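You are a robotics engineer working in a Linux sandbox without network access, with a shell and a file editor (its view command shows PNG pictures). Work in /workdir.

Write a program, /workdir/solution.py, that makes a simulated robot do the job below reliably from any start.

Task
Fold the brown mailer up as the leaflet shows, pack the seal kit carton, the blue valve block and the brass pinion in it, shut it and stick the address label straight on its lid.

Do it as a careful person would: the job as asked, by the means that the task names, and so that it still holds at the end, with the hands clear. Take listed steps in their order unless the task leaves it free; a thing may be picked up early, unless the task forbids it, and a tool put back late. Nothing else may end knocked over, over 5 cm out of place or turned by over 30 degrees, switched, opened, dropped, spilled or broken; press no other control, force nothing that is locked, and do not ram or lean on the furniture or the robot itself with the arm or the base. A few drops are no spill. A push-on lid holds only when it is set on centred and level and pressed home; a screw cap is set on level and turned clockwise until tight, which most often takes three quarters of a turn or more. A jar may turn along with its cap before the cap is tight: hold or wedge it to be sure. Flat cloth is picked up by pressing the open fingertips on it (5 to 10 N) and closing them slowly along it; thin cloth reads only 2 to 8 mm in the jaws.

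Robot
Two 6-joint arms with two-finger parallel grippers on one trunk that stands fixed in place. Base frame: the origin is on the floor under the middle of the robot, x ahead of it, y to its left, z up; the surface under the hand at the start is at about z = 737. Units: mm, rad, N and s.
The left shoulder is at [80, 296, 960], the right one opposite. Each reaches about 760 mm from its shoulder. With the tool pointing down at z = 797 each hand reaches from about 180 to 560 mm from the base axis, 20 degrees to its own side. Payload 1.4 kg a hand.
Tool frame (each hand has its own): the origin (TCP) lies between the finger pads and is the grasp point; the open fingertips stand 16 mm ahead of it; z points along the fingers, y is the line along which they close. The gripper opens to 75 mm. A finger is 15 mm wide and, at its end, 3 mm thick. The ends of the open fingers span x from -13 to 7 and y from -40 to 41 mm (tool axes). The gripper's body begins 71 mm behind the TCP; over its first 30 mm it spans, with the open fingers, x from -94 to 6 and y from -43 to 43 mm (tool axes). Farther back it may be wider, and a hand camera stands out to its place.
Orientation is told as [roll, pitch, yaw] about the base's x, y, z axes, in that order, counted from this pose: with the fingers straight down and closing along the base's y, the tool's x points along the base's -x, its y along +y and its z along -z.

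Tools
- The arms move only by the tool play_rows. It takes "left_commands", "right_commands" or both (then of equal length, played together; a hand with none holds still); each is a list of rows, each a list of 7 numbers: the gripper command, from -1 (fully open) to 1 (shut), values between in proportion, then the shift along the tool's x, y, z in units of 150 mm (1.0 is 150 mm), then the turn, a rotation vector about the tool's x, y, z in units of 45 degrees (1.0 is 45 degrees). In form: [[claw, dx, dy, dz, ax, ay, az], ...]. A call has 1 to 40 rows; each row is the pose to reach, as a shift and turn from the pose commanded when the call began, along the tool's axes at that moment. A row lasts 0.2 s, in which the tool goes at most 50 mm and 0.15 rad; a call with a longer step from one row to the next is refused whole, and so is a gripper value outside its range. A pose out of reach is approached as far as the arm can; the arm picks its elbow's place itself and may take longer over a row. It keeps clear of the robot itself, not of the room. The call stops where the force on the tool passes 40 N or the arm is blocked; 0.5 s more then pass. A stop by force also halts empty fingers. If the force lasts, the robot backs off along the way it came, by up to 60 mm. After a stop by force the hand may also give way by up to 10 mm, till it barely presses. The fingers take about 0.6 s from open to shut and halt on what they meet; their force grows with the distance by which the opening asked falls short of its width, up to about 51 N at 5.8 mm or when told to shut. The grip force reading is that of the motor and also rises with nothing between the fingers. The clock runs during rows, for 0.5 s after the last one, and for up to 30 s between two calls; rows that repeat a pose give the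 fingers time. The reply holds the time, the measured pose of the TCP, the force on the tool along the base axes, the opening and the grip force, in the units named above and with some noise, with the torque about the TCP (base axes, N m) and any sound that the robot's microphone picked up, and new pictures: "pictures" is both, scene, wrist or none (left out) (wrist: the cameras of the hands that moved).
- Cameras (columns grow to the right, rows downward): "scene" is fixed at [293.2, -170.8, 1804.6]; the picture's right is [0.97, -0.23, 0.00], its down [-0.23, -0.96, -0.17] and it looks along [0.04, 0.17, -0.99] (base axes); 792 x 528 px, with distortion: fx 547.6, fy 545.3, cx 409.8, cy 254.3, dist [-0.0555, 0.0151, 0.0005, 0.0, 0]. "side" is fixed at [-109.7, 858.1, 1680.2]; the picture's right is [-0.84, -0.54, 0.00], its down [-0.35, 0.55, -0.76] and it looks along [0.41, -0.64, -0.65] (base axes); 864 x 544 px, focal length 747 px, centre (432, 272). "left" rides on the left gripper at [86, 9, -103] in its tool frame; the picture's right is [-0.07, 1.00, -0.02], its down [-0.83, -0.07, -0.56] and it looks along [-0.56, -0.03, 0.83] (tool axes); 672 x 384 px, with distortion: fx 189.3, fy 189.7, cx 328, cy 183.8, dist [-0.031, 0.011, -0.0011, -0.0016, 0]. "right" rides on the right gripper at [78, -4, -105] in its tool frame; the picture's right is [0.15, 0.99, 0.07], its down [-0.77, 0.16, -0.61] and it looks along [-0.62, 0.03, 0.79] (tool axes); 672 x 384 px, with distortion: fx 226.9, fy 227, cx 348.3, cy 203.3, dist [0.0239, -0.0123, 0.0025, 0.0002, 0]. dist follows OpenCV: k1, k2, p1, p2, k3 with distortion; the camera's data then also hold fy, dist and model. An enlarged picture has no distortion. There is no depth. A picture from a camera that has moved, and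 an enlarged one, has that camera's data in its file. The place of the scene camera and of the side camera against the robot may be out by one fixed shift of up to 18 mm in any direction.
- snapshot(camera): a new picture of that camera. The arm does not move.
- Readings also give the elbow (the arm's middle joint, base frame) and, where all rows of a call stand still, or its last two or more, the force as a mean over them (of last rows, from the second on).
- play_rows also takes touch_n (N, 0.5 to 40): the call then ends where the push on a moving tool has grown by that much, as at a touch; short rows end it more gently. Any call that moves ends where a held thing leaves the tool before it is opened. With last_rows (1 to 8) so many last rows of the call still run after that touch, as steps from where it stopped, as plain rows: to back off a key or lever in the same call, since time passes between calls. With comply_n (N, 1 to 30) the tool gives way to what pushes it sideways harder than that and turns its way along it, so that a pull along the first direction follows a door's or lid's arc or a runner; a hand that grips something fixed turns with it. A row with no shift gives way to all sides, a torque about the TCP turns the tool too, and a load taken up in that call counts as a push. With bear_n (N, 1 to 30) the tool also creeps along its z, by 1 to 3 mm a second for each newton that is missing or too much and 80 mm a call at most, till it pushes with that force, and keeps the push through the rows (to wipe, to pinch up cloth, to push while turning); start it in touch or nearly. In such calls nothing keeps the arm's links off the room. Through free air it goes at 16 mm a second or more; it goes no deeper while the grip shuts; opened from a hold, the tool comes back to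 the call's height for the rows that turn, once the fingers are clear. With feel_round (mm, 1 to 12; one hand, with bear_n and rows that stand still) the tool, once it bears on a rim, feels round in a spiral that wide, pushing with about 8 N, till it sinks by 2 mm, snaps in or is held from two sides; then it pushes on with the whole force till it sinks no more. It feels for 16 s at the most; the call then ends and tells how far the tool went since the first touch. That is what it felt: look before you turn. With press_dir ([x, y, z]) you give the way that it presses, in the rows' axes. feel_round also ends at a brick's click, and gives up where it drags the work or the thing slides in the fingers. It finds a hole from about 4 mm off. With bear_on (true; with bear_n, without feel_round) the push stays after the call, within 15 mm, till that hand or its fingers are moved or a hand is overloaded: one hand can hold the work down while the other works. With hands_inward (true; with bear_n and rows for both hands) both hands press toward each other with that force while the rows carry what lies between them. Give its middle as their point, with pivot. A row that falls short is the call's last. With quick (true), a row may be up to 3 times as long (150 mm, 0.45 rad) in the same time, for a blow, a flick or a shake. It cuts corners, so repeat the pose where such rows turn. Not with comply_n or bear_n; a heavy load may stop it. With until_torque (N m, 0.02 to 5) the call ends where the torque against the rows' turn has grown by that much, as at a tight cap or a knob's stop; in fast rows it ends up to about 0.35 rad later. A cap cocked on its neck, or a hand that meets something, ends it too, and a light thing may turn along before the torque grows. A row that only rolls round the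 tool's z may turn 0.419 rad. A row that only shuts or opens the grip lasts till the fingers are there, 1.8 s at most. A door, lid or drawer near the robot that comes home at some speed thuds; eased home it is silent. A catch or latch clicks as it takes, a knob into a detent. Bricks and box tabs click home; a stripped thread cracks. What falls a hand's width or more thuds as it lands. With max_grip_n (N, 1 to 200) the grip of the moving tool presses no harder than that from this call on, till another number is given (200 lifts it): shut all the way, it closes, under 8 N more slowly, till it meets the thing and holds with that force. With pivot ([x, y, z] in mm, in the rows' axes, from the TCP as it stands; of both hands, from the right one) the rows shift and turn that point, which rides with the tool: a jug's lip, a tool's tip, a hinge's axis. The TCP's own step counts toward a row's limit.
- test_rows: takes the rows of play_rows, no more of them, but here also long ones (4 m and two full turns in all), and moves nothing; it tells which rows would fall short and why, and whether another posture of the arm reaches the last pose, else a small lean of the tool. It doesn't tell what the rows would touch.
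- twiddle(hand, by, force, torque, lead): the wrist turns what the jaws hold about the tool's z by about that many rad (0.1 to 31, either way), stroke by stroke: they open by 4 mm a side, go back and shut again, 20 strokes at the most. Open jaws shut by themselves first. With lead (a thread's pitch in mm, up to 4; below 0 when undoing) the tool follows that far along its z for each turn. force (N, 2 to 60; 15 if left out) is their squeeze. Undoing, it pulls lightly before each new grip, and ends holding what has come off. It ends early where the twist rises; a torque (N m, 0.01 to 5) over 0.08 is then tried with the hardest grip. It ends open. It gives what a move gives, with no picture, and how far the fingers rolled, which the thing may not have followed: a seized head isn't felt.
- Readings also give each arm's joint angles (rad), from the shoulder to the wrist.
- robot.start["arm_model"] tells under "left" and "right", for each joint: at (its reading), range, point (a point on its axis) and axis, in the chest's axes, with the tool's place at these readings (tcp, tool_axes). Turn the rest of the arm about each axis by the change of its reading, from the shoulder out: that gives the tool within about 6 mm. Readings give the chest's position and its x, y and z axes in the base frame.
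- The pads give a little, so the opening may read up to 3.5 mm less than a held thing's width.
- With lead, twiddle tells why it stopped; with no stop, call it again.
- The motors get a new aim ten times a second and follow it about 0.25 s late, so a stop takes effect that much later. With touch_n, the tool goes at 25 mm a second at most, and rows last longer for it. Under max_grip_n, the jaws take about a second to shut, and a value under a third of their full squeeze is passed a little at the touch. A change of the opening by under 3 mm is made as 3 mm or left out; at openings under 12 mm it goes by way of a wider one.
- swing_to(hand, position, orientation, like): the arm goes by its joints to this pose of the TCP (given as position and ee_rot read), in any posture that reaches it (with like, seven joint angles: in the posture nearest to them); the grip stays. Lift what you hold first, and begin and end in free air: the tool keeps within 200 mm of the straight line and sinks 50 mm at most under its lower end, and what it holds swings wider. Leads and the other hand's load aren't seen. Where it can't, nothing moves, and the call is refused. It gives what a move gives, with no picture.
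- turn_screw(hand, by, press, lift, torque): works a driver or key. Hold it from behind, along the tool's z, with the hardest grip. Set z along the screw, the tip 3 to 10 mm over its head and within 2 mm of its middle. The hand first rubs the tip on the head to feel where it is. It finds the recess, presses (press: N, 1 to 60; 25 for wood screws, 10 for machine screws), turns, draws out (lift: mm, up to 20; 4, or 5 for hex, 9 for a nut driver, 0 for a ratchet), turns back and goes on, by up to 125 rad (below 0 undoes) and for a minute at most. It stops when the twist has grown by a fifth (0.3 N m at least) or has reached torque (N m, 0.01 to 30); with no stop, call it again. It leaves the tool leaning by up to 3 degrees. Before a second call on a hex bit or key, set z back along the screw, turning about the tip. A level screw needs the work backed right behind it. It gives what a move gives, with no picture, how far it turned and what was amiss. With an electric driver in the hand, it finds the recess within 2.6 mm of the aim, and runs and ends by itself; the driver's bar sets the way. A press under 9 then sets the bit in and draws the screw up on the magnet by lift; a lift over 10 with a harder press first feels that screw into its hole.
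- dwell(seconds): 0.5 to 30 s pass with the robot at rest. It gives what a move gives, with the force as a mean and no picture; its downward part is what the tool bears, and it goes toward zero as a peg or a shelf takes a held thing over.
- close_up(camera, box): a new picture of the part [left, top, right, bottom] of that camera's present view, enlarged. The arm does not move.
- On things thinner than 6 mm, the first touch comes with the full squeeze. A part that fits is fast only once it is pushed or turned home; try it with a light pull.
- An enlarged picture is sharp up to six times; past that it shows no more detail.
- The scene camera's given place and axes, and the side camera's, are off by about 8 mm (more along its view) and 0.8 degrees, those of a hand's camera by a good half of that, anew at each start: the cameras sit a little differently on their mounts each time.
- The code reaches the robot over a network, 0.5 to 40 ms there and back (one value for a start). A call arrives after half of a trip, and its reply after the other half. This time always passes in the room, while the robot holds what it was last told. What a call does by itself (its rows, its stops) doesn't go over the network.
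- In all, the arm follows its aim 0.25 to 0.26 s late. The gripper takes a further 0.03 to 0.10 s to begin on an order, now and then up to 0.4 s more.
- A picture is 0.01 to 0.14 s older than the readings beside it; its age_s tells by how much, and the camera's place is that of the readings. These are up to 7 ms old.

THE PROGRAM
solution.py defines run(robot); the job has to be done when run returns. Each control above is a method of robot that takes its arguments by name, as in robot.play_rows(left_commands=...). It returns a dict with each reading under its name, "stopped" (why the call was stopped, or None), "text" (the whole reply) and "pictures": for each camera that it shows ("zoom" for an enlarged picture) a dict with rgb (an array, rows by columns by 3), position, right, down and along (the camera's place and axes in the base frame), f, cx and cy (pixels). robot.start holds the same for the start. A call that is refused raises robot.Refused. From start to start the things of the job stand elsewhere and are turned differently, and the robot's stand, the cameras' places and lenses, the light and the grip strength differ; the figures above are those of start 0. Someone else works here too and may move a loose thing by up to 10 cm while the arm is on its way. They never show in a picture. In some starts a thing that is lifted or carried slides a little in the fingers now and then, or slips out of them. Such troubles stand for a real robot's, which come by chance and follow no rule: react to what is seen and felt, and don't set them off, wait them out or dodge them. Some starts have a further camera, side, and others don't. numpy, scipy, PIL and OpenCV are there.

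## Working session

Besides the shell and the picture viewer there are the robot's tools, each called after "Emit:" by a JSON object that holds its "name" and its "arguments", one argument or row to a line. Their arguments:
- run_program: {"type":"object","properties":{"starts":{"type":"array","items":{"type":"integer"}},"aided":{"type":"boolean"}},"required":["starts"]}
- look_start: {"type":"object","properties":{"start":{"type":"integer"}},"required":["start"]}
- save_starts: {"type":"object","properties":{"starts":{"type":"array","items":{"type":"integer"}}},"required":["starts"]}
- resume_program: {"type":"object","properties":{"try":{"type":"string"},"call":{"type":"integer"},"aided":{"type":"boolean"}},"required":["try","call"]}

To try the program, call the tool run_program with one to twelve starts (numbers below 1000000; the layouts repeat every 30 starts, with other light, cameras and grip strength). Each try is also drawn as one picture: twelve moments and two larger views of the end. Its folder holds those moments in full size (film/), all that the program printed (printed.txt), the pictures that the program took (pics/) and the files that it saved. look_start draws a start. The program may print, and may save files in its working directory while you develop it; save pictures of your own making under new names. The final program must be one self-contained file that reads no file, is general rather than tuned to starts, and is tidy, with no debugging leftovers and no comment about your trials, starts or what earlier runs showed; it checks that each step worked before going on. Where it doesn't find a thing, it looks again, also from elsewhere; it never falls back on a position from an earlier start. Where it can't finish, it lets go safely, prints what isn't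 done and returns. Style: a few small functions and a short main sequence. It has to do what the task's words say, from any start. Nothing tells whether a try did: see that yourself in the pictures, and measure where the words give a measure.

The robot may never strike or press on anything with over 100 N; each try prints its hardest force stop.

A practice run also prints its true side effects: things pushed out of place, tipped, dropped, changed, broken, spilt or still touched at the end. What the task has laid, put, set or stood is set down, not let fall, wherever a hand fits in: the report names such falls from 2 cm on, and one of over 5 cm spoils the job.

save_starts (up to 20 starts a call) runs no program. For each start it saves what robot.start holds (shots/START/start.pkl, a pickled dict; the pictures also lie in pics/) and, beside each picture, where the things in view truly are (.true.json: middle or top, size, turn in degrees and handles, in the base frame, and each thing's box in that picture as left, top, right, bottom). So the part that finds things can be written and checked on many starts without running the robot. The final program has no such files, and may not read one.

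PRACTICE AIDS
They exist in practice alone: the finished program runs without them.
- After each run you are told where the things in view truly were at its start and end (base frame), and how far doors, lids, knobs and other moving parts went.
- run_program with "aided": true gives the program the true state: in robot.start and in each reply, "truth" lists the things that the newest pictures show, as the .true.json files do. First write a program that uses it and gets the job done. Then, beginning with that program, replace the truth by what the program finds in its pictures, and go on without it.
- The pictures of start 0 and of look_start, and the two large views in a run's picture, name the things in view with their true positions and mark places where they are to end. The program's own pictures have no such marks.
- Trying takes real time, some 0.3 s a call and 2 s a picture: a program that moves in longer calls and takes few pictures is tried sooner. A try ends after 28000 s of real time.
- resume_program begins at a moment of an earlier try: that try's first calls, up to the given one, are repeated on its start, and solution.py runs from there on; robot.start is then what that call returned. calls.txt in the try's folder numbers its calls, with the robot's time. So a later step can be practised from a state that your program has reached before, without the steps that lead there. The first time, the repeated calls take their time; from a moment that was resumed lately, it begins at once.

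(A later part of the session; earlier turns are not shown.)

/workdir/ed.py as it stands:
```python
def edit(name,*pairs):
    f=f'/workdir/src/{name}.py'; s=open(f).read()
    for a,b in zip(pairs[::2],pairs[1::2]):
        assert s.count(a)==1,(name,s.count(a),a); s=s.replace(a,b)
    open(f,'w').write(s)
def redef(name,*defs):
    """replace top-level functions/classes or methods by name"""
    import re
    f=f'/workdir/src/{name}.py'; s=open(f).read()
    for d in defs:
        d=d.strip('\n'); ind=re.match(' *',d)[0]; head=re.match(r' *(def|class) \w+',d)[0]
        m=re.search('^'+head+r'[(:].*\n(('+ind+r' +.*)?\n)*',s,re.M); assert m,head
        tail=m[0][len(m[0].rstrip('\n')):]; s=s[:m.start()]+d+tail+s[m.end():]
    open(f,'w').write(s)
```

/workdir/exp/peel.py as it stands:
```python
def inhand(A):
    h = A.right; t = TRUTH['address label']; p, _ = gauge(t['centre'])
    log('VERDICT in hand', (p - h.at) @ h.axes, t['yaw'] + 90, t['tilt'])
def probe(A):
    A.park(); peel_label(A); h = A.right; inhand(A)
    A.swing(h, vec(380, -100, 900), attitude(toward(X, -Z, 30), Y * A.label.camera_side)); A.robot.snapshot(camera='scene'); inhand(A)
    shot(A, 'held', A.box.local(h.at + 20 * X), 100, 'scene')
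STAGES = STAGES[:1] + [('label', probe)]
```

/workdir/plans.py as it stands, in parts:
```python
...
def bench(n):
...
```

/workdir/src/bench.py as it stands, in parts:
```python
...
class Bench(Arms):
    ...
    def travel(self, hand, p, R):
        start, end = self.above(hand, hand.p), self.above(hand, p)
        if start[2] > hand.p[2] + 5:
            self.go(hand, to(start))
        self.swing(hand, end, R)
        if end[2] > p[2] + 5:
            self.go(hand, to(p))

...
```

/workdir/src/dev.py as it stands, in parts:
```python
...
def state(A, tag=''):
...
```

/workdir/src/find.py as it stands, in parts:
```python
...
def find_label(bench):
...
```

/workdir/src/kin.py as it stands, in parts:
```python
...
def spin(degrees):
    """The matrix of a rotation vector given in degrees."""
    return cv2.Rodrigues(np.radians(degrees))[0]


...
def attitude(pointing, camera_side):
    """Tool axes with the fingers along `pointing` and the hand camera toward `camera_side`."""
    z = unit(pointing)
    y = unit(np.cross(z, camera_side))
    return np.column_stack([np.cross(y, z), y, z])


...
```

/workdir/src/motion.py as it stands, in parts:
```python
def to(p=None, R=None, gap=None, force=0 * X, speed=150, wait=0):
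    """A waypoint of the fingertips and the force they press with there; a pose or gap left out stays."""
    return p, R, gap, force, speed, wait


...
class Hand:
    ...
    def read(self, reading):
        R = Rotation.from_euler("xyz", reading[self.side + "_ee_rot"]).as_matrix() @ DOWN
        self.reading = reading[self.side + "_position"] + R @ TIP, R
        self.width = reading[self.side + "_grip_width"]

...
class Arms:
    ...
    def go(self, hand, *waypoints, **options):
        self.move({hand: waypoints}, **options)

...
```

```bash
cd /workdir && cat > /tmp/e.py <<'EOF'
exec(open('/workdir/ed.py').read())
redef('label', '''
def nudge_feeder(bench):
    """Pushes the feeder's nearer corner a little way off, so that a hand fits in between the label and the robot."""
    hand, axes, side = bench.right, spin(bench.label.pose[3] * Z), np.copysign(1, bench.label.pose[3])
    start, goal = (bench.label.pose[:3] + axes @ (x, 45 * side, -28) for x in (-36, 16))
    bench.travel(hand, start + 60 * Z, axes @ attitude((0.3, 0, -1), -side * Y))
    bench.go(hand, to(gap=0), to(start, speed=50), to(goal, speed=30))
    for _ in range(8):
        state(bench, 'nudge')  #DEV
        bench.go(hand, to(force=hand.push + (goal - hand.at) @ axes[:, 0] / 10 * axes[:, 0]))
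    bench.go(hand, to(goal - 15 * axes[:, 0]))
    find_label(bench)
''')
EOF
python3 /tmp/e.py; ./mk exp/peel.py
```

```text
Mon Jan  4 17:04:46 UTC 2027
```

Emit:
{"name": "run_program", "arguments": {
  "starts": [66],
  "aided": true
}}

```text
start 66: the program ran to its end; ended at 103 s after 119 calls; force stops 0; side effects: none; picture: runs/080_start66/film.png
truly, at the start (base frame, mm): brown mailer middle [317.0, 80.0, 739.0], turned -114.0 degrees; seal kit carton middle [450.0, 458.0, 746.0], turned 51.0 degrees; brown mailer inside top [321.0, 78.0, 741.0], turned -114.0 degrees; blue valve block middle [573.0, 240.0, 746.0], turned 172.0 degrees; brass pinion middle [368.0, 377.0, 746.0], turned -91.0 degrees; address label middle [246.0, -403.0, 813.0], turned -108.0 degrees; brown mailer right outer wall middle [258.0, -52.0, 739.0], turned to -0.0 degrees (shut 90.0, open 0.0); brown mailer right wall top middle [241.0, -89.0, 739.0], turned to 0.0 degrees (shut 90.0, open 0.0); brown mailer right front ear middle [169.0, -1.0, 739.0], turned to -0.0 degrees (shut 90.0, open 0.0); brown mailer right back ear middle [354.0, -85.0, 739.0], turned to 0.0 degrees (shut 90.0, open 0.0); brown mailer right inner wall middle [225.0, -124.0, 739.0], turned to 0.0 degrees (shut 90.0, open 0.0); brown mailer front wall middle [224.0, 122.0, 739.0], turned to 0.0 degrees (shut 90.0, open 0.0); brown mailer back wall middle [411.0, 37.0, 739.0], turned to -0.0 degrees (shut 90.0, open 0.0); brown mailer left front ear middle [280.0, 245.0, 739.0], turned to -0.0 degrees (shut 90.0, open 0.0); brown mailer left outer wall middle [377.0, 212.0, 739.0], turned to 0.0 degrees (shut 90.0, open 0.0); brown mailer left wall top middle [393.0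, 248.0, 739.0], turned to 0.0 degrees (shut 90.0, open 0.0)
truly, at the end (base frame, mm): brown mailer middle [317.0, 80.0, 739.0], turned -114.0 degrees; seal kit carton middle [450.0, 458.0, 746.0], turned 51.0 degrees; brown mailer inside top [321.0, 78.0, 741.0], turned -114.0 degrees; blue valve block middle [573.0, 240.0, 746.0], turned 172.0 degrees; brass pinion middle [368.0, 377.0, 746.0], turned -91.0 degrees; address label middle [246.0, -403.0, 813.0], turned -108.0 degrees; label feeder middle [280.0, -414.0, 775.0], turned -108.0 degrees; brown mailer right inner wall middle [225.0, -124.0, 739.0], turned to 0.0 degrees (shut 90.0, open 0.0); brown mailer right wall top middle [241.0, -89.0, 739.0], turned to 0.0 degrees (shut 90.0, open 0.0); brown mailer right back ear middle [354.0, -85.0, 739.0], turned to 0.0 degrees (shut 90.0, open 0.0); brown mailer right outer wall middle [258.0, -52.0, 739.0], turned to -0.0 degrees (shut 90.0, open 0.0); brown mailer right lid wing middle [453.0, -118.0, 739.0], turned to 0.0 degrees (shut 90.0, open 0.0)
truly, parts that move: brown mailer right outer wall turns from 90 (shut) to 0 (open) degrees: -0 at the start, -0 to -0 on the way, -0 at the end; brown mailer right wall top turns from 90 (shut) to 0 (open) degrees: 0 at the start, 0 to 0 on the way, 0 at the end; brown mailer right front ear turns from 90 (shut) to 0 (open) degrees: -0 at the start, -0 to -0 on the way, -0 at the end; brown mailer right back ear turns from 90 (shut) to 0 (open) degrees: 0 at the start, 0 to 0 on the way, 0 at the end; brown mailer right inner wall turns from 90 (shut) to 0 (open) degrees: 0 at the start, 0 to 0 on the way, 0 at the end; brown mailer front wall turns from 90 (shut) to 0 (open) degrees: 0 at the start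, 0 to 0 on the way, 0 at the end; brown mailer back wall turns from 90 (shut) to 0 (open) degrees: -0 at the start, -0 to -0 on the way, -0 at the end; brown mailer left front ear turns from 90 (shut) to 0 (open) degrees: -0 at the start, -0 to -0 on the way, -0 at the end
```

```bash
cd /workdir && for s in 66; do ./lg 080_start$s survey end 190 | grep -v 'feeder\|cal\|^ carton\|^ block\|^ pinion' | sed 's/ l=([^)]*)//'; done
```

```text
#### 080_start66
 mailer 0.68 n1 [327. 76.] -24 err [9.8 -4.4] 0
 label 0.74 n1 [245. -404.] -17 err [1.4 4. ] 2
 label 1.00 n0 [246. -406.] -18 err [2.1 2.5] 1
NOTE 1 1 right hand : row 1 (row 1: the arm would meet the robot's body; short by 18.0 mm and 0.0 rad)
[exc] 32 r=(103,-511,127 e -1,-5,-20 w75 F10.9,3.3,-22.7 N3) box=317,80,739,-24,0
right hand out of reach, approached as far as the arm can: row 1 (row 1: the arm would meet the robot's body; short by 18.0 mm and 0.0 rad)
NOTE 9 9 left hand : row 9 (row 9: joint 4 at its end (1 is at the shoulder); short by 4.0 mm and 0.0 rad)
 mailer 0.67 n1 [324. 76.] -25 err [2.8 1.9] -0
 label 0.74 n1 [247. -403.] -17 err [2.9 5.1] 2
 label 1.00 n0 [246. -405.] -18 err [2.4 2.8] 1
NOTE 1 1 right hand : row 1 (row 1: the arm would meet the robot's body; short by 18.0 mm and 0.0 rad)
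[exc] 68 r=(104,-511,125 e -2,-4,-18 w75 F9.8,2.9,-20.7 N3)
right hand out of reach, approached as far as the arm can: row 1 (row 1: the arm would meet the robot's body; short by 18.0 mm and 0.0 rad)
NOTE 9 9 left hand : row 9 (row 9: joint 4 at its end (1 is at the shoulder); short by 5.0 mm and 0.0 rad)
 mailer 0.67 n1 [324. 76.] -25 err [2.2 1.5] -0
 label 0.74 n1 [245. -403.] -17 err [1.7 4.7] 2
 label 1.00 n0 [246. -405.] -18 err [2.4 2.8] 0
NOTE 1 1 right hand : row 1 (row 1: the arm would meet the robot's body; short by 18.0 mm and 0.0 rad)
[exc] 103 r=(103,-511,127 e -1,-4,-20 w75 F10.9,3.4,-22.8 N4)
right hand out of reach, approached as far as the arm can: row 1 (row 1: the arm would meet the robot's body; short by 18.0 mm and 0.0 rad)
```

```bash
cd /workdir && wc -l src/*.py && cat mk
```

```text
  168 src/bench.py
  134 src/dev.py
  198 src/find.py
  239 src/fold.py
  122 src/kin.py
  103 src/label.py
   54 src/main.py
  143 src/model.py
  152 src/motion.py
  161 src/pack.py
  113 src/shut.py
  161 src/vision.py
 1748 total
#!/usr/bin/env python3
# mk exp.py [stop=STAGE] [from=RUN:STAGE]
import zlib,sys,os,base64,pickle
os.chdir('/workdir'); o=dict(a.split('=') for a in sys.argv[1:] if '=' in a); fs=[a for a in sys.argv[1:] if '=' not in a]
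s=''.join(open(f).read() for f in [f'src/{n}.py' for n in 'kin motion model vision bench find fold pack shut label main dev'.split() if os.path.exists(f'src/{n}.py')]+fs)
res=None
if 'from' in o:
    run,st=o['from'].split(':'); b=open(f'runs/{run}/ck_{st}.pkl','rb').read(); res=(o.get('as',st),base64.b64encode(b).decode()); print('resume',run,'call',pickle.loads(zlib.decompress(b))['call'])
s+=f'\nRESUME={res!r}\nSTOP={o.get("stop")!r}\n'
open('solution.py','w').write(s); compile(s,'solution.py','exec'); os.system('date')
```

```bash
cd /workdir && cat src/kin.py src/motion.py
```

```text
import re
from contextlib import suppress
from copy import deepcopy
from functools import partial

import cv2
import numpy as np
from scipy import ndimage
from scipy.spatial import cKDTree
from scipy.spatial.transform import Rotation

X, Y, Z = np.eye(3)
LEVEL = X + Y


class Failed(Exception):
    """A step could not be done."""


# ---------------------------------------------------------------- geometry

def vec(*a):
    return np.array(a, float)


def unit(v):
    return np.asarray(v) / np.linalg.norm(v, axis=-1, keepdims=True)


def dot(a, b):
    return (a * b).sum(-1)


def spin(degrees):
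    """The matrix of a rotation vector given in degrees."""
    return cv2.Rodrigues(np.radians(degrees))[0]


def toward(a, b, degrees):
    """The direction that lies so many degrees from a toward b."""
    return a * np.cos(np.radians(degrees)) + b * np.sin(np.radians(degrees))


def attitude(pointing, camera_side):
    """Tool axes with the fingers along `pointing` and the hand camera toward `camera_side`."""
    z = unit(pointing)
    y = unit(np.cross(z, camera_side))
    return np.column_stack([np.cross(y, z), y, z])


# ---------------------------------------------------------------- arms

DOWN = attitude(-Z, -X)
TIP = vec(-2, 0, 16)
STIFFNESS = vec(1400, 1400, 1400, 175, 175, 175)  # N mm for each degree
CHEST = vec(0, 0, 800), 0, (153, 410, 61)  # a block: its middle, heading and half sizes
BODY = [CHEST] + [(vec(60, y, 900), 0, (45, 45, 100)) for y in (300, -300)]
JOINT_RANGE = np.array([[-148, 173], [-88, 118], [24, 175], [-88, 88], [-88, 88], [-118, 118]])


def leaning(ahead, inward):
    """Tool axes with the camera toward the robot and the fingers pointing down, ahead and inward by these degrees."""
    return spin(-inward * X) @ spin(-ahead * Y) @ DOWN


def shoulder(sign):
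    return vec(60, 300 * sign, 960)


def joints(sign, p, R):
    """Joint angles in degrees that put the fingertips at these poses; sign is 1 for the left arm, -1 for the right."""
    wrist, (x, y, z) = p - R @ (TIP + (44, 0, 166.3)) - shoulder(sign), np.moveaxis(R, -1, 0)
    out = unit(wrist * LEVEL)
    across, pitch = out @ spin(-90 * Z), np.arctan2(-z @ Z, dot(z, out))
    r, h = dot(wrist, out) - 20 - 74 * np.cos(pitch), wrist @ Z + 74 * np.sin(pitch)
    upper, fore, d = 264, np.hypot(245, 60), np.clip(np.hypot(r, h), 20, 516.2)
    lift = np.arctan2(r, h) - np.arccos((upper ** 2 + d ** 2 - fore ** 2) / (2 * upper * d))
    elbow = np.pi - np.arccos((upper ** 2 + fore ** 2 - d ** 2) / (2 * upper * fore)) + np.arctan2(60, 245)
    return np.degrees([np.arctan2(out @ Y, out @ X), lift, elbow, pitch - lift - elbow + np.pi / 2,
                       np.arcsin(dot(z, across)), np.arctan2(dot(x, across), dot(y, across))]).T


def chain(sign, q):
    """A point on each joint's axis, and the axes."""
    pan = spin(q[0] * Z)
    upper, fore, wrist = (pan @ spin(a * Y) for a in np.cumsum(q[1:4]) - (0, 90, 90))
    links = [shoulder(sign), pan @ (20, 0, 0), upper @ (0, 0, 264), fore @ (245, 0, 60), wrist @ (74, 0, 0), 0 * X]
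    return np.cumsum(links, axis=0), np.array([Z, pan @ Y, pan @ Y, pan @ Y, wrist @ Z, wrist @ spin(q[4] * Z) @ X])


def bent(sign, p, R, bends):
    """Where a pose of the fingertips gets to when the joints turn on by `bends`."""
    points, axes = chain(sign, joints(sign, p, R))
    for point, axis, bend in zip(points[::-1], axes[::-1], bends[::-1]):
        turn = spin(axis * bend)
        p, R = point + turn @ (p - point), turn @ R
    return p, R


def leeway(sign, p, R):
    """Degrees that the joints have left at these poses; below zero a pose is out of reach."""
    q = joints(sign, p, R)
    stretch = 257 - 258 * np.cos(np.radians(q[..., 2] / 2 - 7))
    return np.minimum(np.minimum(q - JOINT_RANGE[:, 0], JOINT_RANGE[:, 1] - q).min(-1), stretch)


def skin(gap):
    """Points on a hand and its camera, from the fingertips and in the hand's axes."""
    half = [(x, gap / 2 + y, -d) for d, y, xs in ((0, 2, (-6, 6)), (36, 10, (-38, 8)), (72, 26, (-92, -43, 8))) for x in xs]
    half += [(8, 44, -105), (-94, 44, -105), (108, 12, -138), (96, 12, -122), (94, 12, -153), (-12, 30, -200), (-72, 30, -200)]
    return np.vstack([half, np.multiply(half, (1, -1, 1))])


def outside(points, middle, heading, half):
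    """How far the nearest of the points is from an upright block."""
    return (abs((points - middle) @ spin(heading * Z)) - half).max(-1).min(-1)


def room(blocks, sign, p, R, gap):
    """The leeway of the joints or, where that is less, half of the mm that the hand has to spare beside the blocks."""
    points = p[..., None, :] + skin(gap) @ np.swapaxes(R, -1, -2)
    return np.min([leeway(sign, p, R)] + [outside(points, *block) / 2 - 5 for block in blocks], axis=0)


def to(p=None, R=None, gap=None, force=0 * X, speed=150, wait=0):
    """A waypoint of the fingertips and the force they press with there; a pose or gap left out stays."""
    return p, R, gap, force, speed, wait


def landing(p, force):
    """Waypoints that set the fingertips down softly and then press."""
    return to(p + 12 * Z, speed=90), to(p - 8 * Z, speed=34), to(p, force=-force * Z)


class Hand:
    """One arm. `at` and `axes` tell where its fingertips are; `p`, `R`, `gap` and `push` what they were told."""

    def __init__(self, side, reading):
        self.side, self.sign = side, 1 if side == "left" else -1
        self.error = np.zeros(17)  # joint zeros, shift and tilt of the shoulder, shift and turn of the camera
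        self.read(reading)
        self.gap = self.width
        self.relax()

    def read(self, reading):
        R = Rotation.from_euler("xyz", reading[self.side + "_ee_rot"]).as_matrix() @ DOWN
        self.reading = reading[self.side + "_position"] + R @ TIP, R
        self.width = reading[self.side + "_grip_width"]

    def relax(self):
        self.aim, self.push = self.reading, 0 * X
        self.contact = 0 * X  # from the fingertips to where the hand presses, in its own axes
        self.p, self.R = self.true(*self.aim)

    @property
    def at(self):
        return self.true(*self.reading)[0]

    @property
    def axes(self):
        return self.true(*self.reading)[1]

    @property
    def force(self):
        """What the fingertips press with, reckoned from how far the joints are bent."""
        q = joints(self.sign, *self.reading)
        points, axes = chain(self.sign, q)
        return np.linalg.pinv(np.cross(axes, self.reading[0] - points) / STIFFNESS[:, None]) @ (joints(self.sign, *self.aim) - q)

    def true(self, p, R):
        """The true pose that goes with one read from the motors."""
        p, R = bent(self.sign, p, R, self.error[:6])
        root, tilt = shoulder(self.sign), spin([*self.error[9:11], 0])
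        return root + self.error[6:9] + tilt @ (p - root), tilt @ R

    def aim_for(self, p, R, force):
        """The pose to tell the motors, so that the soft joints press with `force` at the true pose (p, R)."""
        root, tilt = shoulder(self.sign), spin([*self.error[9:11], 0])
        p, R = root + (p - root - self.error[6:9]) @ tilt, tilt.T @ R
        points, axes = chain(self.sign, joints(self.sign, p, R))
        return bent(self.sign, p, R, np.cross(axes, p + R @ self.contact - points) @ force / STIFFNESS - self.error[:6])

    def order(self, p, R, gap, force):
        """The same, but kept off the robot's chest."""
        p, R = self.aim_for(p, R, force)
        return p + max(0, 11 - outside(p + skin(gap) @ R.T, *CHEST)) * X, R

    def steps(self, waypoints, start=None):
        """One (place, axes, gap, force) for each row along the waypoints."""
        steps = [start or (self.p, self.R, self.gap, self.push)]
        for *goal, speed, wait in waypoints:
            p, R, gap, force = steps[-1]
            p1, R1, gap1, force1 = (old if new is None else new for old, new in zip(steps[-1], goal))
            turn = Rotation.from_matrix(R.T @ R1).as_rotvec(degrees=True)
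            (a, A), (b, B) = self.aim_for(p, R, force), self.aim_for(p1, R1, force1)
            count = max(np.linalg.norm(p1 - p) / (0.2 * speed), np.linalg.norm(b - a) / 35,
                        Rotation.from_matrix(A.T @ B).magnitude() / 0.12, abs(gap1 - gap) / 25, 1)
            for k in np.linspace(0, 1, int(np.ceil(count)) + 1)[1:]:
                steps.append((p + (p1 - p) * k, R @ spin(turn * k), gap + (gap1 - gap) * k, force + (force1 - force) * k))
            steps += steps[-1:] * round(wait / 0.2)
        return steps[1:]

    def room_along(self, waypoints, blocks):
        return min(room(blocks, self.sign, *pose, gap)
                   for p, R, gap, force in self.steps(waypoints, waypoints[0][:4]) for pose in ((p, R), self.aim_for(p, R, force)))

    def row(self, *step):
        (p0, R0), (p, R), gap = self.aim, self.order(*step), step[2]
        shift = (p - R @ TIP - p0 + R0 @ TIP) @ R0 / 150
        turn = Rotation.from_matrix(R0.T @ R).as_rotvec(degrees=True) / 45
        return [float(v) for v in (np.clip(1 - gap / 37.5, -1, 1), *shift, *turn)]


class Arms:
    def __init__(self, robot):
        self.robot, self.heard = robot, ""
        self.left, self.right = self.hands = [Hand(side, robot.start) for side in ("left", "right")]

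    def note(self, reply):
        """Takes the readings from a reply. A thing that leaves the fingers shows in their width, so that stop is let pass."""
        self.heard += reply["text"]
        for hand in self.hands:
            hand.read(reply)
            if reply["stopped"]:
                hand.relax()
        if reply["stopped"] and "left the tool" not in reply["stopped"]:
            raise Failed(reply["stopped"])
        if any(float(mm) > 12 for mm in re.findall(r"short by ([\d.]+) mm", reply["text"])):
            raise Failed("a pose was out of reach")

    def swing(self, hand, p, R, detour=True):
        """Goes through free air by the joints."""
        place, axes = aim = hand.order(p, R, hand.gap, 0 * X)
        angles = Rotation.from_matrix(axes @ DOWN).as_euler("xyz")
        try:
            self.note(self.robot.swing_to(hand=hand.side, position=(place - axes @ TIP).tolist(), orientation=angles.tolist()))
        except self.robot.Refused as refusal:
            if not detour:
                raise Failed(refusal) from None
            for pose in (vec(300, 380 * hand.sign, 940), DOWN), (p, R):
                self.swing(hand, *pose, detour=False)
        hand.p, hand.R, hand.push, hand.aim = p, R, 0 * X, aim

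    def move(self, paths, **options):
        """Plays {hand: waypoints} together."""
        self.play({hand: hand.steps(path) for hand, path in paths.items()}, **options)

    def play(self, steps, **options):
        """Plays {hand: steps}, in as many calls as it takes."""
        count = min(max(map(len, steps.values())), 40)
        part = {hand: steps.get(hand) or hand.steps([to(force=None)]) for hand in self.hands}
        part = {hand: (s + s[-1:] * count)[:count] for hand, s in part.items()}
        try:
            reply = self.robot.play_rows(**{h.side + "_commands": [h.row(*step) for step in s] for h, s in part.items()}, **options)
        except self.robot.Refused as refusal:
            raise Failed(refusal) from None
        done = max(map(int, re.findall(r"row (\d+)", reply["stopped"] or reply["text"])), default=count)
        if reply["stopped"] or 'short by' in reply["text"]: log('NOTE', done, count, (reply["stopped"] or re.search('(left|right) hand out.*', reply["text"])[0].replace('out of reach, approached as far as the arm can', ''))[:150])  #DEV
        for hand, s in part.items():
            hand.p, hand.R, hand.gap, hand.push = s[done - 1]
            hand.aim = hand.order(*s[done - 1])
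        self.note(reply)
        rest = {hand: hand.steps([to(*s[done - 1])] if reply["stopped"] else []) + steps.get(hand, [])[done:] for hand, s in part.items()}
        if any(rest.values()):
            self.play(rest, **options)

    def go(self, hand, *waypoints, **options):
        self.move({hand: waypoints}, **options)

    def settle(self, hand):
        """Makes up for what friction keeps a free hand short of its goal, and returns that much."""
        short = hand.p - hand.at
        self.go(hand, to(hand.p + short))
        return short
```

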